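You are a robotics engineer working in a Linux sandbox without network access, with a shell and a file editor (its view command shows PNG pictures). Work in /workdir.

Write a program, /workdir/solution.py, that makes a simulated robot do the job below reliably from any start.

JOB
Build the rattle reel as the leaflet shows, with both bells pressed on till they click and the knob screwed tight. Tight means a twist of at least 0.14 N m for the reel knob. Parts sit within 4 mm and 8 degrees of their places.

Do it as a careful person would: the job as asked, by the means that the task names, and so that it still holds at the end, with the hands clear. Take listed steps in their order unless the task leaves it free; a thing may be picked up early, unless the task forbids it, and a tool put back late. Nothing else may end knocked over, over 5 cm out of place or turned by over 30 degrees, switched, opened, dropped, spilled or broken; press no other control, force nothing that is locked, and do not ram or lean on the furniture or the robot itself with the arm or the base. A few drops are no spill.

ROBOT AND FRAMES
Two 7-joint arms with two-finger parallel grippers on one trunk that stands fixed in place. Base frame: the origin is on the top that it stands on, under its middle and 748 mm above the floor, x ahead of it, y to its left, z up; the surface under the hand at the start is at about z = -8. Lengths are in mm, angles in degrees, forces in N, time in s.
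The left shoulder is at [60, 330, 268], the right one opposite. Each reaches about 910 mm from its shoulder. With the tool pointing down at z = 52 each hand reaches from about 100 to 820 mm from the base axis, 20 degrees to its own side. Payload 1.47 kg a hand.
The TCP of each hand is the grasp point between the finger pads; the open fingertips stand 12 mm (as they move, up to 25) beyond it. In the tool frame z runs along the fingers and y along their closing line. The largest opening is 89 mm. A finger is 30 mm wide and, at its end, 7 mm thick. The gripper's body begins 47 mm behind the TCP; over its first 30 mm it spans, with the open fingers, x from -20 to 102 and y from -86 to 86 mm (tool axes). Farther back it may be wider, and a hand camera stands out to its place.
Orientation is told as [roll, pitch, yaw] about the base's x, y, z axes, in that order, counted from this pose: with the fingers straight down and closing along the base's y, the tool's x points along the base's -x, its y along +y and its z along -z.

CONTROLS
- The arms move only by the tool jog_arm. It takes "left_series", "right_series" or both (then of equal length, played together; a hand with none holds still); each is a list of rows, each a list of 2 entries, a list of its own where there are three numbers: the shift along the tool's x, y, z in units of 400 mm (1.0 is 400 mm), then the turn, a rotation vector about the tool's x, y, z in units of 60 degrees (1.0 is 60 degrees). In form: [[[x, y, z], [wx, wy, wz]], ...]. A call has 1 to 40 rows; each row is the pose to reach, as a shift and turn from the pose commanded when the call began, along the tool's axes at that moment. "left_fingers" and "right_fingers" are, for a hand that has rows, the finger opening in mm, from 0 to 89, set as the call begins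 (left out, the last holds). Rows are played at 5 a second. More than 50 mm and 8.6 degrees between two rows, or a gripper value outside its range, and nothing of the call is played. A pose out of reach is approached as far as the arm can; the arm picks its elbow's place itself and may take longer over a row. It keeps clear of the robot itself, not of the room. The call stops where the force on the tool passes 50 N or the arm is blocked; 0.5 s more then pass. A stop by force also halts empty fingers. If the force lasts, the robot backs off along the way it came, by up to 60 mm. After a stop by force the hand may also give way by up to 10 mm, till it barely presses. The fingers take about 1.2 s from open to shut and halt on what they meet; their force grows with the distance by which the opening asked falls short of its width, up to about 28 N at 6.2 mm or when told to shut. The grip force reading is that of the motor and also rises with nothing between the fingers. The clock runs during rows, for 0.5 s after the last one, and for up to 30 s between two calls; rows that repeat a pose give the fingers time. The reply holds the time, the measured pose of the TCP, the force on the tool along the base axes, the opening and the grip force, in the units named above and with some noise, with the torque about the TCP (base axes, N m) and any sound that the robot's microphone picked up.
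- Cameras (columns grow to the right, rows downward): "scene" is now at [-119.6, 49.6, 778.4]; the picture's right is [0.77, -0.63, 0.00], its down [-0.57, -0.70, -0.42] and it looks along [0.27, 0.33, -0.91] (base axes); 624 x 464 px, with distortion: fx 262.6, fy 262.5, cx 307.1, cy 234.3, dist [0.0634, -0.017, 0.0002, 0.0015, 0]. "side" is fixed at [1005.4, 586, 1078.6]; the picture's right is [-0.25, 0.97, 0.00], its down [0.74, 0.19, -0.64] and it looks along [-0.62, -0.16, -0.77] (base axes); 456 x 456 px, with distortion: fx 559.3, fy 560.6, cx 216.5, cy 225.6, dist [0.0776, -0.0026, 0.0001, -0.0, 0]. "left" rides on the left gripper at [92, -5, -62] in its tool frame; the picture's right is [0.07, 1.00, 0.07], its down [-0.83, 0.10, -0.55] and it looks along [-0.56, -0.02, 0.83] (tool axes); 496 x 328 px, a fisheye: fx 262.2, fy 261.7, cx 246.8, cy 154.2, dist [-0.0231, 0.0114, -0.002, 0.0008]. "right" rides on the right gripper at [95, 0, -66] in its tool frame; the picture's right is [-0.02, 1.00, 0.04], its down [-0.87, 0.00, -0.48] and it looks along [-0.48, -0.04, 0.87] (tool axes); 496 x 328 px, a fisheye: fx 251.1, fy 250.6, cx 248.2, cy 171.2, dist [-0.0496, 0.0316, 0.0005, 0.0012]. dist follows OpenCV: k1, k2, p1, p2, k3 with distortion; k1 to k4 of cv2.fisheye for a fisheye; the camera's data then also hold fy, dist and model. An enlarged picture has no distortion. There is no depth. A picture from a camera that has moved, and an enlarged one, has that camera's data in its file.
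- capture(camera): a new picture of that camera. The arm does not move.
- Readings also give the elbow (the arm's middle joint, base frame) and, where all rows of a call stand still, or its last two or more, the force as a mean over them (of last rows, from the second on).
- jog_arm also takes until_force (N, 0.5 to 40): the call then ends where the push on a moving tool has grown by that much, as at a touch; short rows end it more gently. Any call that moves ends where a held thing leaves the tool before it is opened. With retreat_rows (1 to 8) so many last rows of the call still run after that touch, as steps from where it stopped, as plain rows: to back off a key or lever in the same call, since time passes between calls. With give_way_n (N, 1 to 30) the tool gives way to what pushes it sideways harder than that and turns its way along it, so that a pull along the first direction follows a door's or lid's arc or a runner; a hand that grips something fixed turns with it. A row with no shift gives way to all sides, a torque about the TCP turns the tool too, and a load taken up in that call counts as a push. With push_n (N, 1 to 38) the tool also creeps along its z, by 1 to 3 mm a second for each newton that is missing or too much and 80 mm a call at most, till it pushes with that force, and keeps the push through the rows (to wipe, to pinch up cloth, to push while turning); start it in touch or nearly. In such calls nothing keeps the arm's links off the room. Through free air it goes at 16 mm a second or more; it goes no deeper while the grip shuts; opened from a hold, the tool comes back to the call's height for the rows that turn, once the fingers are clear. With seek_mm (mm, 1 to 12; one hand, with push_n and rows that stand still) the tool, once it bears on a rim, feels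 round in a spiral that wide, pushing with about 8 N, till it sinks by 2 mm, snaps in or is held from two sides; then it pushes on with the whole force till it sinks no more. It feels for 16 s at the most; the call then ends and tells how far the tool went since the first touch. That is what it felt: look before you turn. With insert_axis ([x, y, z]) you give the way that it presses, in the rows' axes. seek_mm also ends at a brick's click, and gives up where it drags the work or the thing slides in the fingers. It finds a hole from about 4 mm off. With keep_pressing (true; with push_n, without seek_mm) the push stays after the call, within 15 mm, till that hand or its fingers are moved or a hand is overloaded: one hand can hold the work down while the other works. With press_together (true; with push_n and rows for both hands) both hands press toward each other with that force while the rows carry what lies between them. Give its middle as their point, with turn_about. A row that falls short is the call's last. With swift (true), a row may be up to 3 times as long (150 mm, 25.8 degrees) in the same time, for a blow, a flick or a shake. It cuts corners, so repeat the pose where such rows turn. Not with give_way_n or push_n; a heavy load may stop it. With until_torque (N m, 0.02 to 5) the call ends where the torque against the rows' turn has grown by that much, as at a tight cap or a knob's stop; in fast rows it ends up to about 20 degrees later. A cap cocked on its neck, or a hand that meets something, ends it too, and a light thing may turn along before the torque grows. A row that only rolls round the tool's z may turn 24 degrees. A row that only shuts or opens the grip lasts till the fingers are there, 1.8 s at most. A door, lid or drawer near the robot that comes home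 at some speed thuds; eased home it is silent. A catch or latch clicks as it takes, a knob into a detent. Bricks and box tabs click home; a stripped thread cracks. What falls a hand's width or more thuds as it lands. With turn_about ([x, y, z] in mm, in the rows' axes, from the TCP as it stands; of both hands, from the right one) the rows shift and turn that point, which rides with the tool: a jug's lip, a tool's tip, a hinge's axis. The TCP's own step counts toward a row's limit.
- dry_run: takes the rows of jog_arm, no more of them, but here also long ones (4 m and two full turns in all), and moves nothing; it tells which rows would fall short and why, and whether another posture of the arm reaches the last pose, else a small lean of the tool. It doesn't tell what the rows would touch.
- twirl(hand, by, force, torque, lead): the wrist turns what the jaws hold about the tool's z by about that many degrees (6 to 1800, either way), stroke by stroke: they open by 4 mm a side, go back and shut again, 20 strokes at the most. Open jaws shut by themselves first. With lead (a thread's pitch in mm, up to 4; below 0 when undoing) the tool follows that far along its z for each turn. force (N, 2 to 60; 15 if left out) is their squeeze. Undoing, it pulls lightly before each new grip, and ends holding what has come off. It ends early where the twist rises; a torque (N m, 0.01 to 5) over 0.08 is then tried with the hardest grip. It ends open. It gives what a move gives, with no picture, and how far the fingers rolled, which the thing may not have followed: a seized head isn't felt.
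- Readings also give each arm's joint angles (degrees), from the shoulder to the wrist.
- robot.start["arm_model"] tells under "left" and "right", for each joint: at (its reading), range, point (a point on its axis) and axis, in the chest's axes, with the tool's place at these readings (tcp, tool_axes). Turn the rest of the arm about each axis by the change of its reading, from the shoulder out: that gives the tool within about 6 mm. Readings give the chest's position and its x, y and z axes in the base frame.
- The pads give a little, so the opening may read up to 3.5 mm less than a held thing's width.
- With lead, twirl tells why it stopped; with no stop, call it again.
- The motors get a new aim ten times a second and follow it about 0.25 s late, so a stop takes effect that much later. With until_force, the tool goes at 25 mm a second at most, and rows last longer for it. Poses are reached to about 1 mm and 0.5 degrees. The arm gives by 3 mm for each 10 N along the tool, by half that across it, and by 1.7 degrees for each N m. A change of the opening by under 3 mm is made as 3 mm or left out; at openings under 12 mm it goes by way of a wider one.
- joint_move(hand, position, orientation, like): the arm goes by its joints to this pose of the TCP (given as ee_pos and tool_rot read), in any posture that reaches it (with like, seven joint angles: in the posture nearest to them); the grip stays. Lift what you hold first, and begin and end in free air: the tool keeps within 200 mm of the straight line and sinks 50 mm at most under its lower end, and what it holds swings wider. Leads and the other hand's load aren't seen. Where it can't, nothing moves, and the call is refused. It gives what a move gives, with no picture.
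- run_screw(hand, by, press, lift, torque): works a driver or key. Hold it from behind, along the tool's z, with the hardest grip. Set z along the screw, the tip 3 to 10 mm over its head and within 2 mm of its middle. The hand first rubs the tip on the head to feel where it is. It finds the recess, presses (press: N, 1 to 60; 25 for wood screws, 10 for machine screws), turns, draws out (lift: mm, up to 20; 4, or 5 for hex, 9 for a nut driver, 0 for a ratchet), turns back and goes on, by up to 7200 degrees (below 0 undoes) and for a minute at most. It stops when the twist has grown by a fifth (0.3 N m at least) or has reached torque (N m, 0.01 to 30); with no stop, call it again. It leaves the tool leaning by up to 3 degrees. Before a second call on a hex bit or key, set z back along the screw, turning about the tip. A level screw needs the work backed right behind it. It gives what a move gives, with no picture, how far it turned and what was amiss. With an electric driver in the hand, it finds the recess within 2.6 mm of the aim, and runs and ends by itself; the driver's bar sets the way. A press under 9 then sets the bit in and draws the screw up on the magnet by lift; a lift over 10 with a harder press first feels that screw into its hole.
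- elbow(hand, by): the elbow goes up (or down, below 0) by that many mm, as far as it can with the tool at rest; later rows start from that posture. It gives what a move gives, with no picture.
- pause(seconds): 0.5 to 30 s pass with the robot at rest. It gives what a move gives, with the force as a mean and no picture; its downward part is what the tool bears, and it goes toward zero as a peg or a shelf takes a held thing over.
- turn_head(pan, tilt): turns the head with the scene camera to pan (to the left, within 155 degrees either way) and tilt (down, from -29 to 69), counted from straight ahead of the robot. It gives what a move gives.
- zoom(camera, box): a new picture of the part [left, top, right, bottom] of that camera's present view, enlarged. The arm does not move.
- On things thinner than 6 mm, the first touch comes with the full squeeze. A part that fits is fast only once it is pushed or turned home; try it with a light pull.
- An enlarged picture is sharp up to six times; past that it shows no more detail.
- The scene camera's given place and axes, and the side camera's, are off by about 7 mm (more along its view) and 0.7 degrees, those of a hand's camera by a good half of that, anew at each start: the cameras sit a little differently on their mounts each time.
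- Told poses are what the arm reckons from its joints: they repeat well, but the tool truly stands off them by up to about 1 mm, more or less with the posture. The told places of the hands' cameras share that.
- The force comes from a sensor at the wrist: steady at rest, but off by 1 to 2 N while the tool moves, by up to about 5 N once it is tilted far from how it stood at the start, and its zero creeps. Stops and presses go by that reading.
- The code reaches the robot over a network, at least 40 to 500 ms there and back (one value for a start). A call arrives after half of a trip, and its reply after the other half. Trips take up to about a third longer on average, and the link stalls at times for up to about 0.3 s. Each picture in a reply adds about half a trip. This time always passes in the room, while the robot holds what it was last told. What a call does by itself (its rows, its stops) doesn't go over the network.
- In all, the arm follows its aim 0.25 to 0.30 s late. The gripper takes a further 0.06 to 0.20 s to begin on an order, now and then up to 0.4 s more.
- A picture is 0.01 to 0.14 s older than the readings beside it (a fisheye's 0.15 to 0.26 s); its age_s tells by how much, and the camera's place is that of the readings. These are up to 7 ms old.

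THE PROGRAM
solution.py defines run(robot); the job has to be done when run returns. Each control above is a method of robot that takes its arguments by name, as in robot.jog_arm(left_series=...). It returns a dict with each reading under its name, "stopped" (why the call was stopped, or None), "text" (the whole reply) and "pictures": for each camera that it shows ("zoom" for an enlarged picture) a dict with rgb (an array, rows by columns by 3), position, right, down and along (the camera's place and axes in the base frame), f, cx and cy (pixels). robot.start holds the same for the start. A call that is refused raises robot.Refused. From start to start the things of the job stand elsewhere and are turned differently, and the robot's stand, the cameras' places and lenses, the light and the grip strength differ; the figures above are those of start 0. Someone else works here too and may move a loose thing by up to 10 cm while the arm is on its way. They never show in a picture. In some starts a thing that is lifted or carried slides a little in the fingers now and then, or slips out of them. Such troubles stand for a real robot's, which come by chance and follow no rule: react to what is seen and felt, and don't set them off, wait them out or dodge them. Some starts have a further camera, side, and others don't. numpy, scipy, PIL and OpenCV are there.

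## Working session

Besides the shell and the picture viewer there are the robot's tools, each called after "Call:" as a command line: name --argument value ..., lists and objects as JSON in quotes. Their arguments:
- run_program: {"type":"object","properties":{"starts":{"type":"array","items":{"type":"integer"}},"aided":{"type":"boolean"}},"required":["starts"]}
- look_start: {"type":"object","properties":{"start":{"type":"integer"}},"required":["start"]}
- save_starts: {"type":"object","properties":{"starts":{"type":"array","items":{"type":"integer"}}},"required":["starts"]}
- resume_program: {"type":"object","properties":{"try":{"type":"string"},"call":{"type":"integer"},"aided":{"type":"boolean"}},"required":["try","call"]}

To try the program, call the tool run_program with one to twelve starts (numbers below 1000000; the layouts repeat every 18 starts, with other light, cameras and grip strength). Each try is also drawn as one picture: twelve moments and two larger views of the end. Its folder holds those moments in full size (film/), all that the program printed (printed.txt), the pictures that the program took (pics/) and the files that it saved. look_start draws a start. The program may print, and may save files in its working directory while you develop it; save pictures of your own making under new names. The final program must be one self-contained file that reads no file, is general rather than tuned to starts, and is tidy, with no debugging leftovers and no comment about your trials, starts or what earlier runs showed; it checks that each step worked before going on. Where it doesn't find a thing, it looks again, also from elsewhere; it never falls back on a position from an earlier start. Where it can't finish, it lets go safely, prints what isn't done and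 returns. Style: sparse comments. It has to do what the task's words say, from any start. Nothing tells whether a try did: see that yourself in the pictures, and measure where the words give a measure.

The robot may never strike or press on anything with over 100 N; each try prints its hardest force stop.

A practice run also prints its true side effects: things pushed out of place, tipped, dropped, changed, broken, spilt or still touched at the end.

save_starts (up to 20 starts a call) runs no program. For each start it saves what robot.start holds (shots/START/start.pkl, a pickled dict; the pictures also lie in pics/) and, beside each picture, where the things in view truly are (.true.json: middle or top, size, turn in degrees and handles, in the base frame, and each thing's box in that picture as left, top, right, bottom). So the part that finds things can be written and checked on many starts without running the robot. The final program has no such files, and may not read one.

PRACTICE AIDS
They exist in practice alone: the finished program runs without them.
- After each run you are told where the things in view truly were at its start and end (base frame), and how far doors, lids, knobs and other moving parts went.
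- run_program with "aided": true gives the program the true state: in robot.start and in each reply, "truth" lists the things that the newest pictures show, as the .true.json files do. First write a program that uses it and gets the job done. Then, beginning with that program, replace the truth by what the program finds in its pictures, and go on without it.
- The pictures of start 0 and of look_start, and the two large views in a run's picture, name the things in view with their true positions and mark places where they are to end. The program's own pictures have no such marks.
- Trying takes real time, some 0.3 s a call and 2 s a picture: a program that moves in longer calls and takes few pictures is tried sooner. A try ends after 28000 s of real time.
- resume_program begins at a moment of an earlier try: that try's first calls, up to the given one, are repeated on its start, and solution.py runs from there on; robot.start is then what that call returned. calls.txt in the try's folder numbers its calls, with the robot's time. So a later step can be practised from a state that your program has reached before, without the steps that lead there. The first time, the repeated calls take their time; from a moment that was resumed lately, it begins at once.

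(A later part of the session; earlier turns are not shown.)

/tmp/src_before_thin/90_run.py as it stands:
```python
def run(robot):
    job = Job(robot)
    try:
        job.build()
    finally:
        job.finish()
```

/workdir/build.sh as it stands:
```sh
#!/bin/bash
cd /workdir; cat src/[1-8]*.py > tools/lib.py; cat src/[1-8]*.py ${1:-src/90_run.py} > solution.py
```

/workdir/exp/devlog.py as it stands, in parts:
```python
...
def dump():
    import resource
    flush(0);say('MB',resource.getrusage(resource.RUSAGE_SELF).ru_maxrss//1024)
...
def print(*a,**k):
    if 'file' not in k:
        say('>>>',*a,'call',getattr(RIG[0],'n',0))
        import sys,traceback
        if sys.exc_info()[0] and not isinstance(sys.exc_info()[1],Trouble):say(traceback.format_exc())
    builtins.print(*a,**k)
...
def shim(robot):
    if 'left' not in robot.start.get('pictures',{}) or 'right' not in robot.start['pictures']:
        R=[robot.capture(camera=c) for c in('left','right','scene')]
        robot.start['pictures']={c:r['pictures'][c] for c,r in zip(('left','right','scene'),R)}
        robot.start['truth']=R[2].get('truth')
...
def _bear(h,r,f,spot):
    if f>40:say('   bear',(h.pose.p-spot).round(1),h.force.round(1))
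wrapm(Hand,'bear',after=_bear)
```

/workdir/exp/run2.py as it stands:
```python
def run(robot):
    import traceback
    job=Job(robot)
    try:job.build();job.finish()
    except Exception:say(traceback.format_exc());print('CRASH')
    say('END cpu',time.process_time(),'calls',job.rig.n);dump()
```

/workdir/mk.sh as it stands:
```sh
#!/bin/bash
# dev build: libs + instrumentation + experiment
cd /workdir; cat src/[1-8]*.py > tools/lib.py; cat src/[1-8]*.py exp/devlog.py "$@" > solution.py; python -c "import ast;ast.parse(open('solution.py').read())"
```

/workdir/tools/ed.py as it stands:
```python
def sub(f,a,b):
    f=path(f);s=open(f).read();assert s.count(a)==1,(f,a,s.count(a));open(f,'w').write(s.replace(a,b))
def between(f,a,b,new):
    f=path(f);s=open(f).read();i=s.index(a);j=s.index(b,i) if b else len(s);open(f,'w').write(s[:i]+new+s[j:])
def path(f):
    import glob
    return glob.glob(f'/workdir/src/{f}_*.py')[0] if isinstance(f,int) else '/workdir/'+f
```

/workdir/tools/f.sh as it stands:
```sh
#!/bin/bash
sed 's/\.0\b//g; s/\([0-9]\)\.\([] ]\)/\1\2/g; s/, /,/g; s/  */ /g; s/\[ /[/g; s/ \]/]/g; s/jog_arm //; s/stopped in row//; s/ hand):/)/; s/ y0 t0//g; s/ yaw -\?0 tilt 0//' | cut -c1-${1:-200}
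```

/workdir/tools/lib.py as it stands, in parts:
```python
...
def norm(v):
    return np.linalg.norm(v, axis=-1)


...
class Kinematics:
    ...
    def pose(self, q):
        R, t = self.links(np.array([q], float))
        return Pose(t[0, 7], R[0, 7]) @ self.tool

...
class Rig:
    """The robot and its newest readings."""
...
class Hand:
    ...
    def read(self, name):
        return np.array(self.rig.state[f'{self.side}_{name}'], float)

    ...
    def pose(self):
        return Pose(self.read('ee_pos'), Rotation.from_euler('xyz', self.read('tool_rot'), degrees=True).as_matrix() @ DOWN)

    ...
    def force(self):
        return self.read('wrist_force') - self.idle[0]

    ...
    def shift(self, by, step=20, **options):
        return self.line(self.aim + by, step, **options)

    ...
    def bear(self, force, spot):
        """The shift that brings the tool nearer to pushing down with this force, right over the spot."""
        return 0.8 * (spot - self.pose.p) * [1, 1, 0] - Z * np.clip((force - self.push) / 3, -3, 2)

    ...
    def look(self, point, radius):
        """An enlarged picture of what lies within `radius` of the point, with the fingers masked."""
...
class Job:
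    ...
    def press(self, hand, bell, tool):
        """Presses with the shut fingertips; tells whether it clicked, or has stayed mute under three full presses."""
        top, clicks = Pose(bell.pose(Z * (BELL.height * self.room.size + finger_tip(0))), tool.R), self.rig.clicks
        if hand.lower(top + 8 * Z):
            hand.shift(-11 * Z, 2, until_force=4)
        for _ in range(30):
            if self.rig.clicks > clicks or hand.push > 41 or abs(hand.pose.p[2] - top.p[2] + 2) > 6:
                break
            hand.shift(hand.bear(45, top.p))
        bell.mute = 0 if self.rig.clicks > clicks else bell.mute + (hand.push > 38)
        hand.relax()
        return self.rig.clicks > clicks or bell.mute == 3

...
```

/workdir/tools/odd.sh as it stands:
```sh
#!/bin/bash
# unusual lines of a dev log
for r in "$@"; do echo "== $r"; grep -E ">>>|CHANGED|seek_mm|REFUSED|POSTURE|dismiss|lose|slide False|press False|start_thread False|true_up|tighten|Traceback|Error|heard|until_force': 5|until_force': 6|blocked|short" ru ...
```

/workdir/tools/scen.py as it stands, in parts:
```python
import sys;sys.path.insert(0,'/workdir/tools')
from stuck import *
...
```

Call:
run_program --starts '[217,220,222]' --aided true

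```text
start 217: the program ran to its end; ended at 973 s after 513 calls; force stops 0; side effects: none; picture: runs/024_start217/film.png
truly, at the start (base frame, mm): reel wall plate middle [324.0, -1.0, 52.0], turned -101.0 degrees; axle spacer middle [195.0, -151.0, -3.0], turned 117.0 degrees; pegged disc middle [358.0, 270.0, 5.0], turned -174.0 degrees; reel rung middle [345.0, -171.0, 20.0], turned 73.0 degrees; reel rung middle [219.0, 85.0, 20.0], turned -35.0 degrees; reel rung middle [382.0, -112.0, 20.0], turned 34.0 degrees; reel rung middle [204.0, -248.0, 20.0], turned -15.0 degrees; cover disc middle [222.0, 203.0, 3.0], turned 86.0 degrees; sleigh bell middle [129.0, 29.0, 0.0], turned -133.0 degrees; sleigh bell middle [150.0, -88.0, 0.0], turned -127.0 degrees; reel knob middle [351.0, 168.0, 0.0], turned 53.0 degrees; reel leaflet middle [605.0, -82.0, 131.0], turned -88.0 degrees; decoy wing middle [315.0, -453.0, 3.0], turned -83.0 degrees
truly, at the end (base frame, mm): reel wall plate middle [324.0, 1.0, 52.0], turned -100.0 degrees; axle spacer middle [325.0, 1.0, 15.0], turned 120.0 degrees; pegged disc middle [325.0, 0.0, 36.0], turned -99.0 degrees; reel rung middle [319.0, -39.0, 60.0], turned 138.0 degrees; reel rung middle [287.0, 6.0, 60.0], turned -135.0 degrees; reel rung middle [331.0, 38.0, 60.0], turned -123.0 degrees; reel rung middle [364.0, -6.0, 60.0], turned 97.0 degrees; cover disc middle [325.0, 0.0, 92.0], turned 81.0 degrees; sleigh bell middle [306.0, 26.0, 44.0], turned 3.0 degrees; sleigh bell middle [344.0, -26.0, 44.0], turned -5.0 degrees; reel knob middle [324.0, 1.0, 116.0], turned -65.0 degrees
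The reel is built: both bells clicked and the knob is tight.

start 220: the program ran to its end; ended at 1137 s after 612 calls; force stops 0; side effects: none; picture: runs/024_start220/film.png
truly, at the start (base frame, mm): reel wall plate middle [246.0, -28.0, 61.0], turned -89.0 degrees; axle spacer middle [4.0, 83.0, 6.0], turned -22.0 degrees; pegged disc middle [152.0, 196.0, 14.0], turned -89.0 degrees; reel rung middle [337.0, -77.0, 29.0], turned 70.0 degrees; reel rung middle [331.0, -122.0, 29.0], turned -54.0 degrees; reel rung middle [346.0, -204.0, 29.0], turned 151.0 degrees; reel rung middle [231.0, -218.0, 29.0], turned 143.0 degrees; cover disc middle [333.0, 330.0, 12.0], turned 67.0 degrees; sleigh bell middle [194.0, -308.0, 9.0], turned -89.0 degrees; sleigh bell middle [141.0, -197.0, 9.0], turned 109.0 degrees; reel knob middle [71.0, -72.0, 9.0], turned 163.0 degrees; decoy back middle [371.0, -522.0, 21.0], turned -84.0 degrees; reel leaflet middle [528.0, -23.0, 137.0], turned -86.0 degrees; decoy wing middle [277.0, -443.0, 11.0], turned -80.0 degrees; decoy leaflet middle [570.0, -701.0, 137.0], turned -86.0 degrees; decoy wing middle [178.0, -426.0, 11.0], turned -90.0 degrees
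truly, at the end (base frame, mm): reel wall plate middle [249.0, -27.0, 61.0], turned -86.0 degrees; axle spacer middle [249.0, -26.0, 23.0], turned -123.0 degrees; pegged disc middle [250.0, -26.0, 45.0], turned -86.0 degrees; reel rung middle [247.0, 14.0, 70.0], turned 149.0 degrees; reel rung middle [290.0, -23.0, 70.0], turned -84.0 degrees; reel rung middle [253.0, -66.0, 70.0], turned 170.0 degrees; reel rung middle [211.0, -29.0, 70.0], turned 71.0 degrees; cover disc middle [250.0, -27.0, 103.0], turned -86.0 degrees; sleigh bell middle [275.0, -48.0, 54.0], turned 104.0 degrees; sleigh bell middle [225.0, -4.0, 54.0], turned 115.0 degrees; reel knob middle [249.0, -27.0, 127.0], turned -63.0 degrees
Setback: the pegged disc lies otherwise than it seemed
Setback: the bell is not in the fingers
The reel is built: both bells clicked and the knob is tight.

start 222: the program ran to its end; ended at 1109 s after 543 calls; force stops 0; side effects: none; picture: runs/024_start222/film.png
truly, at the start (base frame, mm): reel wall plate middle [255.0, -117.0, 58.0], turned 177.0 degrees; axle spacer middle [247.0, -201.0, 5.0], turned -23.0 degrees; pegged disc middle [415.0, 45.0, 13.0], turned 42.0 degrees; reel rung middle [416.0, -48.0, 27.0], turned -98.0 degrees; reel rung middle [113.0, -78.0, 27.0], turned 8.0 degrees; reel rung middle [369.0, -126.0, 27.0], turned -95.0 degrees; reel rung middle [465.0, -63.0, 27.0], turned 11.0 degrees; cover disc middle [493.0, 236.0, 11.0], turned -153.0 degrees; sleigh bell middle [306.0, -2.0, 8.0], turned 149.0 degrees; sleigh bell middle [425.0, -100.0, 8.0], turned -52.0 degrees; reel knob middle [81.0, -175.0, 8.0], turned 162.0 degrees; decoy wing middle [336.0, -446.0, 11.0], turned -136.0 degrees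; reel leaflet middle [603.0, -118.0, 128.0], turned -98.0 degrees; decoy wing middle [186.0, -477.0, 11.0], turned -95.0 degrees
truly, at the end (base frame, mm): reel wall plate middle [255.0, -119.0, 58.0], turned -177.0 degrees; axle spacer middle [255.0, -119.0, 22.0], turned -21.0 degrees; pegged disc middle [255.0, -119.0, 42.0], turned 3.0 degrees; reel rung middle [253.0, -81.0, 66.0], turned -96.0 degrees; reel rung middle [218.0, -120.0, 66.0], turned 10.0 degrees; reel rung middle [257.0, -155.0, 66.0], turned -108.0 degrees; reel rung middle [292.0, -117.0, 66.0], turned -63.0 degrees; cover disc middle [254.0, -119.0, 97.0], turned 3.0 degrees; sleigh bell middle [276.0, -96.0, 50.0], turned -10.0 degrees; sleigh bell middle [234.0, -141.0, 50.0], turned 147.0 degrees; reel knob middle [255.0, -119.0, 119.0], turned -132.0 degrees
Setback: the pegged disc lies otherwise than it seemed
The reel is built: both bells clicked and the knob is tight.
```

```bash
cd /workdir && ./build.sh; W=170 tools/odd.sh 024_start217 024_start220 024_start222 | grep -v POSTURE
```

```text
== 024_start217
[136] #63 {'until_force': 6}  14 (right) touch [328.5,-5.5,38.3] F [1,1.2,1.1] T [-0.17,0.14,0.17]
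[358] #176 {} heard: snap [343.4,-27.9,78.8] F [-1.2,1.3,22.8] T [0.09,0,-0.01]
[514] #259 {} heard: snap [302.6,24.2,79] F [-1.6,1.7,22.2] T [0.06,-0.05,0]
[958] tighten True [324.4 -0.7 137.5] F [-0.9 -3.1 9.5] T [-0.05 0.18 0.25] call 505
[973] >>> The reel is built: both bells clicked and the knob is tight. call 513
== 024_start220
[192] >>> Setback: the pegged disc lies otherwise than it seemed call 97
[280] >>> Setback: the bell is not in the fingers call 141
[454] #227 {} heard: snap [225,-4,88.9] F [-1.6,2.3,24.9] T [0,0.02,0.02]
[609] #315 {} heard: snap [272.7,-51.6,89.1] F [0.3,0.4,18.5] T [0.03,-0.02,-0.02]
[881] true_up True [247.8 -28.9 126.7] F [-0.5 -0.1 0.1] T [0.04 -0.07 0] call 476
[1124] tighten True [249.5 -26.7 147.8] F [-0.5 -1.4 7.8] T [-0.12 -0.11 0.24] call 604
[1137] >>> The reel is built: both bells clicked and the knob is tight. call 612
== 024_start222
[160] >>> Setback: the pegged disc lies otherwise than it seemed call 72
[354] #169 {} heard: snap [276.8,-95.1,84.9] F [0.9,0.6,22] T [-0.05,-0.01,0.01]
[536] #254 {} heard: snap [231.9,-138.8,84.7] F [-3.3,-1.7,22.1] T [-0.02,-0.01,0.02]
[818] true_up True [253.2 -116.2 121.1] F [-0.4 0 -0.4] T [-0.01 -0.06 0.01] call 407
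[1091] tighten True [254.3 -118.3 140.6] F [-0.9 1.8 8.7] T [0.13 0.03 0.25] call 535
[1109] >>> The reel is built: both bells clicked and the knob is tight. call 543
```

```bash
cd /workdir && awk '{print $1,$4}' runs/023_start217/calls.txt | awk '{if($2!=p){if(p)printf "%s:%s*%d ",s,substr(p,1,3),n; p=$2;s=$1;n=0} n++}' | tr ' ' '\n' | awk -F: '$1>130&&$1<345' | tr '\n' ' '; echo; grep -A12 -m1 "   bear" runs/024_start217/out.txt | tools/f.sh 120; ls runs/023_start217/pics | grep png | tr '\n' ' ' | sed 's/_zoom.png//g'
```

```text
133:zoo*1 134:jog*1 135:joi*1 136:zoo*2 138:jog*11 149:zoo*1 150:joi*1 151:zoo*1 152:jog*1 153:joi*1 154:zoo*1 155:jog*20 175:zoo*1 176:jog*2 178:joi*1 179:zoo*1 180:jog*23 203:zoo*1 204:jog*2 206:joi*1 207:zoo*1 208:jog*20 228:zoo*1 229:jog*2 231:joi*1 232:jog*1 233:zoo*1 234:jog*4 238:zoo*1 239:jog*1 240:joi*1 241:zoo*1 242:jog*5 247:joi*1 248:jog*1 249:zoo*1 250:jog*7 257:zoo*1 258:jog*1 259:joi*1 260:zoo*1 261:jog*5 266:joi*2 268:jog*1 269:zoo*1 270:jog*4 274:zoo*1 275:jog*1 276:joi*1 277:zoo*2 279:jog*11 290:zoo*1 291:jog*1 292:joi*1 293:zoo*1 294:jog*16 310:zoo*1 311:jog*2 313:joi*1 314:jog*1 315:zoo*1 316:jog*4 320:zoo*1 321:jog*1 322:joi*1 323:zoo*2 325:jog*10 335:zoo*1 336:jog*1 337:joi*1 338:jog*1 339:zoo*1 340:jog*4 344:zoo*1 
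[349] bear [0.2 -0.3 0.7] [-0.2 0.1 0.8]
[350] bear [-0.1 0 0.5] [0.1 -0.1 3]
[351] bear [0.7 -0.4 -0] [-0.7 0.6 6.4]
[353] bear [0.4 -0.8 -0.2] [-0.4 0.9 8.1]
[354] bear [0.6 -1 -0.2] [-0.9 1 11.2]
[355] bear [0.9 -0.9 -0.3] [-1.5 1.3 14.8]
[356] bear [1 -0.7 -0.4] [-1.5 1 17.6]
[357] bear [0.9 -0.9 -0.6] [-1.4 1.6 20.9]
[358] #176 {} heard: snap [343.4,-27.9,78.8] F [-1.2,1.3,22.8] T [0.09,0,-0.01]
[361] press True [343.1 -27.6 79.9] F [0.6 -1.2 2.4] T [-0.02 -0.05 -0.01] call 177
[365] reel v 46 [323 -1.4 -10.2] yaw 78.7 tilt 0.2 wa0.70 re0.58 ERR[-0.1 -0.3 -1] y-0 t0 ERR[-0.6 0.6 -0.6]
[365] seated v 46 bell 0.58 dz -0.2 ERR[-0 -0.2 -0.5]
[368] PICK bell lay left cost 20.1 lean -25 [71 1 -2 139 12 63 19] call 182
000_left.png 000_right.png 000_scene.png 000_side.png 009 010 011 012 013 017 019 022 025 027 030 032 053 054 058 068 071 072 086 090 097 100 101 118 122 124 126 127 131 138 142 152 159 162 163 177 179 182 205 209 235 239 262 267 273 276 285 293 297 306 312 315 316 329 332 350 355 360 363 364 376 380 385 390 391 404 408 414 418 419 429 433 441 445 446 460 466 468 470 472 474 476 480 488 491 492 505 509 519 523 528 533 534 552 555 623 
```

```bash
cd /workdir && sed -n '153,178p' runs/023_start217/calls.txt | tr '\n' ';' | sed 's/ s jog_arm//g'; cat > exp/press2.py <<'E'
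def run(robot):
    shim(robot);rig=Rig(robot);RIG[0]=rig
    h=min(rig.hands,key=lambda h:h.pose.p[2])
    T=[(t['name'],t['centre'],t['tilt'],t['yaw']) for t in robot.capture(camera=h.side)['truth'] if t['name'] in('sleigh bell','pegged disc')]
    print(h.side,h.pose.p,h.pose.yaw,h.read('wrist_force'),h.opening,T)
    top=h.pose.p.copy();h.idle=(np.zeros(3),np.zeros(3))
    for i in range(24):
        h.shift(h.bear(48,top))
        print((h.pose.p-top).round(1),h.force.round(),rig.state.get('heard'),end=';')
        if rig.clicks or h.push>46:break
        if i in(6,12):print([(t['name'],t['centre'],t['tilt']) for t in robot.capture(camera=h.side)['truth'] if t['name'] in('sleigh bell','pegged disc')])
    h.look(h.pose(Z*35),50);dump()
E
./mk.sh exp/press2.py
```

```text
153 310.4 s joint_move;154 310.6 s zoom;155 312.5;156 313.6;157 317.9;158 319.1;159 321.4;160 322.5;161 323.7;162 324.8;163 325.9;164 327.1;165 328.2;166 329.4;167 330.5;168 331.7;169 332.8;170 333.9;171 335.2;172 338.6;173 341.3;174 342.4;175 342.6 s zoom;176 344.6;177 345.8;178 346.8 s joint_move;
```

Call:
resume_program --try "023_start217" --call 159 --aided true

```text
start 217: the program ran to its end; ended at 338 s after 19 calls; force stops 0; side effects: reel bell1 is still touched; picture: runs/025_start217/film.png
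truly, at the start (base frame, mm): reel wall plate middle [324.0, -1.0, 52.0], turned -101.0 degrees; axle spacer middle [195.0, -151.0, -3.0], turned 117.0 degrees; pegged disc middle [358.0, 270.0, 5.0], turned -174.0 degrees; reel rung middle [345.0, -171.0, 20.0], turned 73.0 degrees; reel rung middle [219.0, 85.0, 20.0], turned -35.0 degrees; reel rung middle [382.0, -112.0, 20.0], turned 34.0 degrees; reel rung middle [204.0, -248.0, 20.0], turned -15.0 degrees; cover disc middle [222.0, 203.0, 3.0], turned 86.0 degrees; sleigh bell middle [129.0, 29.0, 0.0], turned -133.0 degrees; sleigh bell middle [150.0, -88.0, 0.0], turned -127.0 degrees; reel knob middle [351.0, 168.0, 0.0], turned 53.0 degrees; reel leaflet middle [605.0, -82.0, 131.0], turned -88.0 degrees; decoy wing middle [315.0, -453.0, 3.0], turned -83.0 degrees
truly, at the end (base frame, mm): reel wall plate middle [325.0, -3.0, 52.0], turned -101.0 degrees; axle spacer middle [326.0, -4.0, 15.0], turned 135.0 degrees; pegged disc middle [325.0, -3.0, 36.0], turned 77.0 degrees; reel rung middle [345.0, -171.0, 20.0], turned 73.0 degrees; reel rung middle [219.0, 85.0, 20.0], turned -35.0 degrees; reel rung middle [382.0, -112.0, 20.0], turned 34.0 degrees; reel rung middle [204.0, -248.0, 20.0], turned -15.0 degrees; cover disc middle [222.0, 203.0, 3.0], turned 86.0 degrees; sleigh bell middle [129.0, 29.0, 0.0], turned -133.0 degrees; sleigh bell middle [308.0, 24.0, 42.0], turned -10.0 degrees; reel knob middle [351.0, 168.0, 0.0], turned 53.0 degrees; reel leaflet middle [605.0, -82.0, 131.0], turned -88.0 degrees
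left [307.4  25.1  82.1] -56.199999999999996 [-0.8  0.7  1.6] 0.0 [('pegged disc', [325.0, -2.0, 36.0], 2, 78.0), ('sleigh bell', [129.0, 29.0, 0.0], 94, -133.0), ('sleigh bell', [307.0, 24.0, 45.0], 1, -10.0)]
[ 0.1  0.  -0.9] [-1.  2.  4.] None;[ 0.5 -0.3 -0.9] [-2.  2.  7.] None;[ 0.  -0.8 -1. ] [-2.  3. 11.] None;[ 0.1 -0.6 -2. ] [-3.  4. 14.] None;[ 0.2  0.  -2.4] [-4.  4. 17.] None;[ 0.6 -0.8 -2.1] [-5.  6. 22.] None;[ 0.5 -0.6 -2.3] [-5.  7. 25.] None;[('pegged disc', [324.0, -2.0, 36.0], 4), ('sleigh bell', [129.0, 29.0, 0.0], 94), ('sleigh bell', [308.0, 24.0, 43.0], 4)]
[ 0.8 -0.1 -2.4] [-6.  7. 29.] None;[ 0.7 -0.6 -2.5] [-7.  9. 34.] None;[ 0.6 -0.7 -2.6] [-6. 10. 37.] None;[ 0.9 -0.4 -2.7] [-7. 10. 41.] None;[ 0.8 -0.6 -2.8] [-7. 11. 45.] None;[ 0.5 -1.  -2.8] [-6. 11. 46.] None;
```

```bash
cd /workdir && sed -i 's|h.shift(h.bear(48,top))|h.shift(h.bear(48,h.pose.p+h.force/5))|' exp/press2.py && ./mk.sh exp/press2.py
```

```text
(no output)
```

Call:
resume_program --try "023_start217" --call 159 --aided true

```text
start 217: the program ran to its end; ended at 335 s after 16 calls; force stops 0; side effects: reel bell1 is still touched; picture: runs/026_start217/film.png
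truly, at the start (base frame, mm): reel wall plate middle [324.0, -1.0, 52.0], turned -101.0 degrees; axle spacer middle [195.0, -151.0, -3.0], turned 117.0 degrees; pegged disc middle [358.0, 270.0, 5.0], turned -174.0 degrees; reel rung middle [345.0, -171.0, 20.0], turned 73.0 degrees; reel rung middle [219.0, 85.0, 20.0], turned -35.0 degrees; reel rung middle [382.0, -112.0, 20.0], turned 34.0 degrees; reel rung middle [204.0, -248.0, 20.0], turned -15.0 degrees; cover disc middle [222.0, 203.0, 3.0], turned 86.0 degrees; sleigh bell middle [129.0, 29.0, 0.0], turned -133.0 degrees; sleigh bell middle [150.0, -88.0, 0.0], turned -127.0 degrees; reel knob middle [351.0, 168.0, 0.0], turned 53.0 degrees; reel leaflet middle [605.0, -82.0, 131.0], turned -88.0 degrees; decoy wing middle [315.0, -453.0, 3.0], turned -83.0 degrees
truly, at the end (base frame, mm): reel wall plate middle [325.0, -2.0, 52.0], turned -101.0 degrees; pegged disc middle [325.0, -2.0, 36.0], turned 78.0 degrees; reel rung middle [345.0, -171.0, 20.0], turned 73.0 degrees; reel rung middle [219.0, 85.0, 20.0], turned -35.0 degrees; reel rung middle [382.0, -112.0, 20.0], turned 34.0 degrees; reel rung middle [204.0, -248.0, 20.0], turned -15.0 degrees; cover disc middle [222.0, 203.0, 3.0], turned 86.0 degrees; sleigh bell middle [129.0, 29.0, 0.0], turned -133.0 degrees; sleigh bell middle [307.0, 24.0, 42.0], turned -10.0 degrees; reel knob middle [351.0, 168.0, 0.0], turned 53.0 degrees; reel leaflet middle [605.0, -82.0, 131.0], turned -88.0 degrees
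left [307.4  25.1  82.1] -56.199999999999996 [-0.8  0.7  1.6] 0.0 [('pegged disc', [325.0, -2.0, 36.0], 2, 78.0), ('sleigh bell', [129.0, 29.0, 0.0], 94, -133.0), ('sleigh bell', [307.0, 24.0, 45.0], 1, -10.0)]
[ 0.2  0.1 -0.8] [-1.  2.  4.] None;[ 0.1 -0.4 -1. ] [-2.  3.  9.] None;[-0.2 -0.1 -1.3] [-2.  3. 10.] None;[-0.2  0.  -2.1] [-3.  4. 13.] None;[ 0.3  0.2 -2.3] [-3.  3. 16.] None;[ 0.3  0.1 -2.4] [-4.  5. 20.] None;[ 0.2  0.2 -2.5] [-3.  4. 24.] None;[('pegged disc', [324.0, -2.0, 36.0], 4), ('sleigh bell', [129.0, 29.0, 0.0], 94), ('sleigh bell', [307.0, 25.0, 43.0], 1)]
[ 0.   0.1 -2.6] [-3.  6. 28.] None;[ 0.1  0.1 -2.7] [-4.  6. 32.] None;[-0.1  0.8 -3.4] [-3.  4. 33.] snap;
```

```bash
cd /workdir && sed -i 's|h.shift(h.bear(48,h.pose.p+h.force/5))|h.shift(h.bear(48 if norm(h.force[:2])<2+h.push/15 else h.push,h.pose.p+h.force/4))|' exp/press2.py && ./mk.sh exp/press2.py
```

```text
(no output)
```

Call:
resume_program --try "023_start217" --call 159 --aided true

```text
start 217: the program ran to its end; ended at 338 s after 19 calls; force stops 0; side effects: reel bell1 is still touched; picture: runs/027_start217/film.png
truly, at the start (base frame, mm): reel wall plate middle [324.0, -1.0, 52.0], turned -101.0 degrees; axle spacer middle [195.0, -151.0, -3.0], turned 117.0 degrees; pegged disc middle [358.0, 270.0, 5.0], turned -174.0 degrees; reel rung middle [345.0, -171.0, 20.0], turned 73.0 degrees; reel rung middle [219.0, 85.0, 20.0], turned -35.0 degrees; reel rung middle [382.0, -112.0, 20.0], turned 34.0 degrees; reel rung middle [204.0, -248.0, 20.0], turned -15.0 degrees; cover disc middle [222.0, 203.0, 3.0], turned 86.0 degrees; sleigh bell middle [129.0, 29.0, 0.0], turned -133.0 degrees; sleigh bell middle [150.0, -88.0, 0.0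], turned -127.0 degrees; reel knob middle [351.0, 168.0, 0.0], turned 53.0 degrees; reel leaflet middle [605.0, -82.0, 131.0], turned -88.0 degrees; decoy wing middle [315.0, -453.0, 3.0], turned -83.0 degrees
truly, at the end (base frame, mm): reel wall plate middle [324.0, -2.0, 52.0], turned -101.0 degrees; pegged disc middle [324.0, -2.0, 36.0], turned 78.0 degrees; reel rung middle [345.0, -171.0, 20.0], turned 73.0 degrees; reel rung middle [219.0, 85.0, 20.0], turned -35.0 degrees; reel rung middle [382.0, -112.0, 20.0], turned 34.0 degrees; reel rung middle [204.0, -248.0, 20.0], turned -15.0 degrees; cover disc middle [222.0, 203.0, 3.0], turned 86.0 degrees; sleigh bell middle [129.0, 29.0, 0.0], turned -133.0 degrees; sleigh bell middle [307.0, 25.0, 42.0], turned -10.0 degrees; reel knob middle [351.0, 168.0, 0.0], turned 53.0 degrees; reel leaflet middle [605.0, -82.0, 131.0], turned -88.0 degrees
left [307.4  25.1  82.1] -56.199999999999996 [-0.8  0.7  1.6] 0.0 [('pegged disc', [325.0, -2.0, 36.0], 2, 78.0), ('sleigh bell', [129.0, 29.0, 0.0], 94, -133.0), ('sleigh bell', [307.0, 24.0, 45.0], 1, -10.0)]
[ 0.2  0.1 -0.8] [-1.  2.  4.] None;[ 0.  -0.3 -1. ] [-2.  3.  9.] None;[-1.   0.2 -1.1] [-2.  2.  6.] None;[-0.8  0.4 -1.3] [-2.  3. 10.] None;[-0.8  0.4 -1.4] [-2.  3. 10.] None;[-1.1  1.3 -1.4] [-1.  2. 10.] None;[-0.6  0.8 -1.8] [-2.  3. 13.] None;[('pegged disc', [324.0, -2.0, 36.0], 4), ('sleigh bell', [129.0, 29.0, 0.0], 94), ('sleigh bell', [307.0, 25.0, 43.0], 1)]
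[-0.8  1.1 -1.7] [-2.  2. 14.] None;[-0.9  0.8 -1.9] [-1.  2. 15.] None;[-0.8  0.1 -2.5] [-2.  2. 18.] None;[-0.4  0.1 -2.6] [-2.  2. 22.] None;[-0.5  0.  -2.7] [-3.  4. 27.] None;[-1.1  1.1 -3.1] [-2.  3. 25.] snap;
```

```bash
cd /workdir && cat > /tmp/e.py <<'E'
import sys;sys.path.insert(0,'/workdir/tools')
from ed import *
sub(80,'''        for _ in range(30):
            if self.rig.clicks > clicks or hand.push > 41 or abs(hand.pose.p[2] - top.p[2] + 2) > 6:
                break
            hand.shift(hand.bear(45, top.p))
''','''        for _ in range(45):
            if self.rig.clicks > clicks or hand.push > 42 or norm(hand.pose.p - top.p + 2 * Z) > 7:
                break
            straight = norm(hand.force[:2]) < 2 + hand.push / 15  # a sideways load jams the bell on its stud
            hand.shift(hand.bear(46 if straight else hand.push, hand.pose.p + hand.force / 4))
''')
E
python /tmp/e.py && sed -i "s/if f>40:say('   bear',(h.pose.p-spot).round(1),h.force.round(1))/pass/" exp/devlog.py && ./mk.sh exp/run2.py
```

```text
(no output)
```

Call:
run_program --starts '[117,119,121,123,124,125,126,129]' --aided true

```text
start 117: the program ran to its end; ended at 1015 s after 570 calls; force stops 0; side effects: none; picture: runs/028_start117/film.png
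truly, at the start (base frame, mm): reel wall plate middle [280.0, 254.0, 54.0], turned 172.0 degrees; axle spacer middle [282.0, 114.0, -1.0], turned 154.0 degrees; pegged disc middle [348.0, 595.0, 7.0], turned 109.0 degrees; reel rung middle [198.0, -4.0, 22.0], turned 41.0 degrees; reel rung middle [412.0, 207.0, 22.0], turned 59.0 degrees; reel rung middle [255.0, 58.0, 22.0], turned 159.0 degrees; reel rung middle [351.0, 339.0, 22.0], turned 37.0 degrees; cover disc middle [248.0, 425.0, 5.0], turned -61.0 degrees; sleigh bell middle [191.0, 93.0, 3.0], turned 174.0 degrees; sleigh bell middle [286.0, 27.0, 3.0], turned -15.0 degrees; reel knob middle [457.0, 260.0, 3.0], turned -85.0 degrees; reel leaflet middle [605.0, 213.0, 133.0], turned -97.0 degrees; decoy wing middle [298.0, -191.0, 4.0], turned -90.0 degrees; decoy back middle [358.0, -257.0, 16.0], turned -95.0 degrees
truly, at the end (base frame, mm): reel wall plate middle [271.0, 253.0, 54.0], turned 176.0 degrees; axle spacer middle [272.0, 253.0, 17.0], turned 95.0 degrees; pegged disc middle [271.0, 254.0, 39.0], turned -2.0 degrees; reel rung middle [269.0, 215.0, 63.0], turned -80.0 degrees; reel rung middle [233.0, 256.0, 63.0], turned 33.0 degrees; reel rung middle [273.0, 293.0, 63.0], turned -144.0 degrees; reel rung middle [310.0, 253.0, 63.0], turned 156.0 degrees; cover disc middle [271.0, 254.0, 95.0], turned -92.0 degrees; sleigh bell middle [247.0, 232.0, 47.0], turned 125.0 degrees; sleigh bell middle [295.0, 276.0, 47.0], turned -120.0 degrees; reel knob middle [271.0, 253.0, 119.0], turned -44.0 degrees
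Setback: the spacer is not in the fingers
The reel is built: both bells clicked and the knob is tight.

start 119: the program ran to its end; ended at 1240 s after 670 calls; force stops 0; side effects: none; picture: runs/028_start119/film.png
truly, at the start (base frame, mm): reel wall plate middle [231.0, 280.0, 52.0], turned -90.0 degrees; axle spacer middle [273.0, 425.0, -2.0], turned 84.0 degrees; pegged disc middle [456.0, 629.0, 6.0], turned 11.0 degrees; reel rung middle [151.0, 414.0, 21.0], turned 167.0 degrees; reel rung middle [393.0, 216.0, 21.0], turned -171.0 degrees; reel rung middle [87.0, 137.0, 21.0], turned 75.0 degrees; reel rung middle [71.0, 223.0, 21.0], turned -50.0 degrees; cover disc middle [118.0, 658.0, 4.0], turned -171.0 degrees; sleigh bell middle [366.0, 295.0, 2.0], turned -127.0 degrees; sleigh bell middle [334.0, 456.0, 2.0], turned -92.0 degrees; reel knob middle [184.0, 451.0, 2.0], turned 87.0 degrees; decoy back middle [413.0, -58.0, 16.0], turned -107.0 degrees; decoy wing middle [318.0, -7.0, 4.0], turned -103.0 degrees; reel leaflet middle [573.0, 281.0, 117.0], turned -82.0 degrees; decoy wing middle [217.0, -46.0, 4.0], turned -95.0 degrees
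truly, at the end (base frame, mm): reel wall plate middle [232.0, 283.0, 52.0], turned -90.0 degrees; axle spacer middle [233.0, 283.0, 16.0], turned 26.0 degrees; pegged disc middle [232.0, 282.0, 37.0], turned -92.0 degrees; reel rung middle [194.0, 284.0, 61.0], turned 121.0 degrees; reel rung middle [271.0, 281.0, 61.0], turned -113.0 degrees; reel rung middle [231.0, 244.0, 61.0], turned 148.0 degrees; reel rung middle [234.0, 321.0, 61.0], turned -5.0 degrees; cover disc middle [232.0, 283.0, 93.0], turned -91.0 degrees; sleigh bell middle [210.0, 306.0, 45.0], turned 40.0 degrees; sleigh bell middle [254.0, 259.0, 45.0], turned 139.0 degrees; reel knob middle [232.0, 283.0, 116.0], turned -135.0 degrees
Setback: the bell is not in the fingers
The reel is built: both bells clicked and the knob is tight.

start 121: the program ran to its end; ended at 918 s after 529 calls; force stops 0; side effects: none; picture: runs/028_start121/film.png
truly, at the start (base frame, mm): reel wall plate middle [292.0, -4.0, 60.0], turned -90.0 degrees; axle spacer middle [149.0, -7.0, 6.0], turned 44.0 degrees; pegged disc middle [87.0, 188.0, 14.0], turned -174.0 degrees; reel rung middle [304.0, -270.0, 29.0], turned -86.0 degrees; reel rung middle [70.0, -101.0, 29.0], turned 163.0 degrees; reel rung middle [260.0, -165.0, 29.0], turned -53.0 degrees; reel rung middle [134.0, -212.0, 29.0], turned 109.0 degrees; cover disc middle [395.0, 220.0, 12.0], turned 44.0 degrees; sleigh bell middle [200.0, -110.0, 10.0], turned -60.0 degrees; sleigh bell middle [328.0, -111.0, 10.0], turned -171.0 degrees; reel knob middle [388.0, -67.0, 9.0], turned 16.0 degrees; reel leaflet middle [561.0, -93.0, 138.0], turned -77.0 degrees; decoy wing middle [365.0, -454.0, 12.0], turned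 -81.0 degrees; decoy wing middle [253.0, -436.0, 12.0], turned -63.0 degrees; decoy back middle [475.0, -513.0, 24.0], turned -64.0 degrees
truly, at the end (base frame, mm): reel wall plate middle [293.0, -1.0, 60.0], turned -86.0 degrees; axle spacer middle [294.0, -1.0, 24.0], turned 63.0 degrees; pegged disc middle [294.0, -1.0, 44.0], turned -87.0 degrees; reel rung middle [296.0, -38.0, 68.0], turned 67.0 degrees; reel rung middle [292.0, 38.0, 68.0], turned -103.0 degrees; reel rung middle [332.0, 1.0, 68.0], turned -51.0 degrees; reel rung middle [256.0, -3.0, 68.0], turned -128.0 degrees; cover disc middle [294.0, -1.0, 100.0], turned -87.0 degrees; sleigh bell middle [317.0, -22.0, 52.0], turned 28.0 degrees; sleigh bell middle [270.0, 21.0, 52.0], turned 58.0 degrees; reel knob middle [293.0, -1.0, 123.0], turned 23.0 degrees
Setback: the hand stopped short of the bell
The reel is built: both bells clicked and the knob is tight.

start 123: the program ran to its end; ended at 989 s after 529 calls; force stops 0; side effects: none; picture: runs/028_start123/film.png
truly, at the start (base frame, mm): reel wall plate middle [248.0, -8.0, 53.0], turned -89.0 degrees; axle spacer middle [343.0, 40.0, 0.0], turned 132.0 degrees; pegged disc middle [95.0, 200.0, 7.0], turned -28.0 degrees; reel rung middle [443.0, -183.0, 22.0], turned 56.0 degrees; reel rung middle [430.0, -108.0, 22.0], turned -36.0 degrees; reel rung middle [122.0, -62.0, 22.0], turned -19.0 degrees; reel rung middle [382.0, -10.0, 22.0], turned 118.0 degrees; cover disc middle [386.0, 248.0, 5.0], turned -21.0 degrees; sleigh bell middle [292.0, 101.0, 3.0], turned -36.0 degrees; sleigh bell middle [167.0, -179.0, 3.0], turned 64.0 degrees; reel knob middle [393.0, 75.0, 3.0], turned 164.0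 degrees; reel leaflet middle [588.0, -80.0, 127.0], turned -91.0 degrees
truly, at the end (base frame, mm): reel wall plate middle [247.0, -9.0, 53.0], turned -86.0 degrees; axle spacer middle [247.0, -9.0, 17.0], turned 122.0 degrees; pegged disc middle [247.0, -9.0, 38.0], turned -86.0 degrees; reel rung middle [250.0, -47.0, 62.0], turned 60.0 degrees; reel rung middle [284.0, -6.0, 62.0], turned -47.0 degrees; reel rung middle [244.0, 29.0, 62.0], turned 60.0 degrees; reel rung middle [209.0, -12.0, 62.0], turned 93.0 degrees; cover disc middle [247.0, -9.0, 93.0], turned 94.0 degrees; sleigh bell middle [271.0, -30.0, 46.0], turned 51.0 degrees; sleigh bell middle [223.0, 12.0, 46.0], turned 100.0 degrees; reel knob middle [247.0, -9.0, 116.0], turned 42.0 degrees
The reel is built: both bells clicked and the knob is tight.

start 124: the program ran to its end; ended at 1002 s after 586 calls; force stops 0; side effects: none; picture: runs/028_start124/film.png
truly, at the start (base frame, mm): reel wall plate middle [174.0, -71.0, 54.0], turned -56.0 degrees; axle spacer middle [441.0, -86.0, 2.0], turned -23.0 degrees; pegged disc middle [437.0, 235.0, 9.0], turned -36.0 degrees; reel rung middle [345.0, 1.0, 24.0], turned 165.0 degrees; reel rung middle [397.0, -184.0, 24.0], turned -114.0 degrees; reel rung middle [316.0, -182.0, 24.0], turned -150.0 degrees; reel rung middle [281.0, -262.0, 24.0], turned 44.0 degrees; cover disc middle [240.0, 210.0, 8.0], turned 23.0 degrees; sleigh bell middle [335.0, -286.0, 5.0], turned -162.0 degrees; sleigh bell middle [447.0, 14.0, 5.0], turned -92.0 degrees; reel knob middle [393.0, -120.0, 5.0], turned 123.0 degrees; reel leaflet middle [611.0, -71.0, 122.0], turned -87.0 degrees; decoy hull middle [363.0, -691.0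, 32.0], turned -45.0 degrees; decoy tail middle [473.0, -660.0, 8.0], turned -74.0 degrees; decoy wing middle [253.0, -438.0, 8.0], turned -131.0 degrees; striped collar middle [465.0, -845.0, 3.0], turned -104.0 degrees
truly, at the end (base frame, mm): reel wall plate middle [174.0, -67.0, 54.0], turned -52.0 degrees; axle spacer middle [174.0, -67.0, 19.0], turned 17.0 degrees; pegged disc middle [174.0, -67.0, 39.0], turned 127.0 degrees; reel rung middle [151.0, -37.0, 62.0], turned -157.0 degrees; reel rung middle [144.0, -90.0, 62.0], turned -49.0 degrees; reel rung middle [197.0, -96.0, 62.0], turned -98.0 degrees; reel rung middle [203.0, -45.0, 62.0], turned 51.0 degrees; cover disc middle [174.0, -67.0, 93.0], turned 38.0 degrees; sleigh bell middle [204.0, -71.0, 47.0], turned 75.0 degrees; sleigh bell middle [143.0, -63.0, 47.0], turned 66.0 degrees; reel knob middle [174.0, -67.0, 115.0], turned -166.0 degrees
Setback: the pegged disc cannot be brought there
Setback: the pegged disc cannot be brought there
Setback: the knob is not in the fingers
The reel is built: both bells clicked and the knob is tight.

start 125: the program ran to its end; ended at 1317 s after 628 calls; force stops 0; side effects: none; picture: runs/028_start125/film.png
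truly, at the start (base frame, mm): reel wall plate middle [413.0, 5.0, 58.0], turned -171.0 degrees; axle spacer middle [404.0, -167.0, 5.0], turned -121.0 degrees; pegged disc middle [179.0, 38.0, 13.0], turned 12.0 degrees; reel rung middle [427.0, 91.0, 27.0], turned 53.0 degrees; reel rung middle [579.0, 4.0, 27.0], turned -157.0 degrees; reel rung middle [636.0, 257.0, 27.0], turned -165.0 degrees; reel rung middle [513.0, 118.0, 27.0], turned -143.0 degrees; cover disc middle [149.0, -168.0, 11.0], turned -167.0 degrees; sleigh bell middle [638.0, 23.0, 8.0], turned 107.0 degrees; sleigh bell middle [588.0, 81.0, 8.0], turned 56.0 degrees; reel knob middle [430.0, 162.0, 8.0], turned 54.0 degrees; reel leaflet middle [401.0, 340.0, 123.0], turned 7.0 degrees
truly, at the end (base frame, mm): reel wall plate middle [455.0, -41.0, 58.0], turned -167.0 degrees; axle spacer middle [456.0, -40.0, 22.0], turned -92.0 degrees; pegged disc middle [455.0, -40.0, 43.0], turned 13.0 degrees; reel rung middle [418.0, -49.0, 67.0], turned 104.0 degrees; reel rung middle [492.0, -32.0, 67.0], turned -115.0 degrees; reel rung middle [464.0, -78.0, 67.0], turned -47.0 degrees; reel rung middle [447.0, -3.0, 67.0], turned 155.0 degrees; cover disc middle [456.0, -40.0, 98.0], turned -167.0 degrees; sleigh bell middle [439.0, -67.0, 51.0], turned -8.0 degrees; sleigh bell middle [472.0, -14.0, 51.0], turned 3.0 degrees; reel knob middle [455.0, -41.0, 121.0], turned 46.0 degrees
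Setback: the plate is not where it was
Setback: the plate is not where it was
Setback: the bell is not in the fingers
The reel is built: both bells clicked and the knob is tight.

start 126: the program ran to its end; ended at 1614 s after 576 calls; force stops 0; side effects: none; picture: runs/028_start126/film.png
truly, at the start (base frame, mm): reel wall plate middle [259.0, 419.0, 54.0], turned -178.0 degrees; axle spacer middle [378.0, 450.0, -1.0], turned 127.0 degrees; pegged disc middle [363.0, 659.0, 7.0], turned -179.0 degrees; reel rung middle [453.0, 270.0, 22.0], turned 128.0 degrees; reel rung middle [248.0, 205.0, 22.0], turned -108.0 degrees; reel rung middle [151.0, 99.0, 22.0], turned 101.0 degrees; reel rung middle [385.0, 173.0, 22.0], turned 15.0 degrees; cover disc middle [89.0, 562.0, 5.0], turned -13.0 degrees; sleigh bell middle [424.0, 106.0, 2.0], turned 6.0 degrees; sleigh bell middle [38.0, 103.0, 2.0], turned 34.0 degrees; reel knob middle [404.0, 266.0, 2.0], turned 28.0 degrees; decoy back middle [410.0, -79.0, 16.0], turned -95.0 degrees; decoy wing middle [329.0, -107.0, 4.0], turned -91.0 degrees; decoy wing middle [225.0, -50.0, 4.0], turned -136.0 degrees; label feeder middle [107.0, 1007.0, 27.0], turned -86.0 degrees; reel leaflet middle [585.0, 377.0, 128.0], turned -85.0 degrees
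truly, at the end (base frame, mm): reel wall plate middle [267.0, 470.0, 54.0], turned -178.0 degrees; axle spacer middle [266.0, 470.0, 17.0], turned 127.0 degrees; pegged disc middle [266.0, 469.0, 38.0], turned -179.0 degrees; reel rung middle [453.0, 270.0, 22.0], turned 128.0 degrees; reel rung middle [248.0, 205.0, 22.0], turned -108.0 degrees; reel rung middle [151.0, 99.0, 22.0], turned 101.0 degrees; reel rung middle [385.0, 173.0, 22.0], turned 15.0 degrees; cover disc middle [89.0, 562.0, 5.0], turned -13.0 degrees; sleigh bell middle [289.0, 493.0, 46.0], turned 92.0 degrees; sleigh bell middle [38.0, 103.0, 2.0], turned 34.0 degrees; reel knob middle [404.0, 266.0, 2.0], turned 28.0 degrees
Setback: the plate is not where it was
Setback: the plate is not where it was
Setback: the plate is not where it was
Setback: the plate is not where it was
Setback: the plate is not where it was
Setback: the plate is not where it was
Setback: the plate is not where it was
Setback: the plate is not where it was
Setback: the plate is not where it was
Setback: the plate is not where it was
Setback: the plate is not where it was
Setback: the plate is not where it was
Setback: the plate is not where it was
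Setback: the plate is not where it was
Setback: the plate is not where it was
Setback: the plate is not where it was
Setback: the plate is not where it was
Setback: the plate is not where it was
Setback: the plate is not where it was
Setback: the plate is not where it was
Setback: the plate is not where it was
Setback: the plate is not where it was
Setback: the plate is not where it was
Setback: the plate is not where it was
Setback: the plate is not where it was
Not done: bell, rung, cover disc, knob

start 129: the program ran to its end; ended at 1067 s after 574 calls; force stops 0; side effects: none; picture: runs/028_start129/film.png
truly, at the start (base frame, mm): reel wall plate middle [267.0, 55.0, 54.0], turned -24.0 degrees; axle spacer middle [88.0, -51.0, 0.0], turned -63.0 degrees; pegged disc middle [282.0, 227.0, 8.0], turned -73.0 degrees; reel rung middle [107.0, -230.0, 23.0], turned 66.0 degrees; reel rung middle [440.0, -214.0, 23.0], turned 9.0 degrees; reel rung middle [350.0, -91.0, 23.0], turned -138.0 degrees; reel rung middle [224.0, -95.0, 23.0], turned -54.0 degrees; cover disc middle [440.0, 393.0, 6.0], turned -68.0 degrees; sleigh bell middle [457.0, 85.0, 3.0], turned -16.0 degrees; sleigh bell middle [157.0, 285.0, 3.0], turned -38.0 degrees; reel knob middle [62.0, -150.0, 3.0], turned -23.0 degrees; reel leaflet middle [594.0, 63.0, 121.0], turned -91.0 degrees; decoy back middle [377.0, -348.0, 14.0], turned -109.0 degrees; decoy wing middle [258.0, -358.0, 6.0], turned -126.0 degrees; decoy wing middle [197.0, -329.0, 6.0], turned -122.0 degrees
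truly, at the end (base frame, mm): reel wall plate middle [259.0, 42.0, 54.0], turned -18.0 degrees; axle spacer middle [259.0, 42.0, 17.0], turned 5.0 degrees; pegged disc middle [259.0, 41.0, 39.0], turned 162.0 degrees; reel rung middle [223.0, 53.0, 63.0], turned 17.0 degrees; reel rung middle [272.0, 78.0, 63.0], turned 66.0 degrees; reel rung middle [296.0, 29.0, 63.0], turned -171.0 degrees; reel rung middle [247.0, 5.0, 63.0], turned -12.0 degrees; cover disc middle [259.0, 42.0, 95.0], turned 161.0 degrees; sleigh bell middle [288.0, 56.0, 47.0], turned 131.0 degrees; sleigh bell middle [231.0, 27.0, 47.0], turned 94.0 degrees; reel knob middle [259.0, 42.0, 118.0], turned 174.0 degrees
Setback: the bell lies otherwise than it seemed
Setback: the hand stopped short of the bell
Setback: the arm fell short
The reel is built: both bells clicked and the knob is tight.
```

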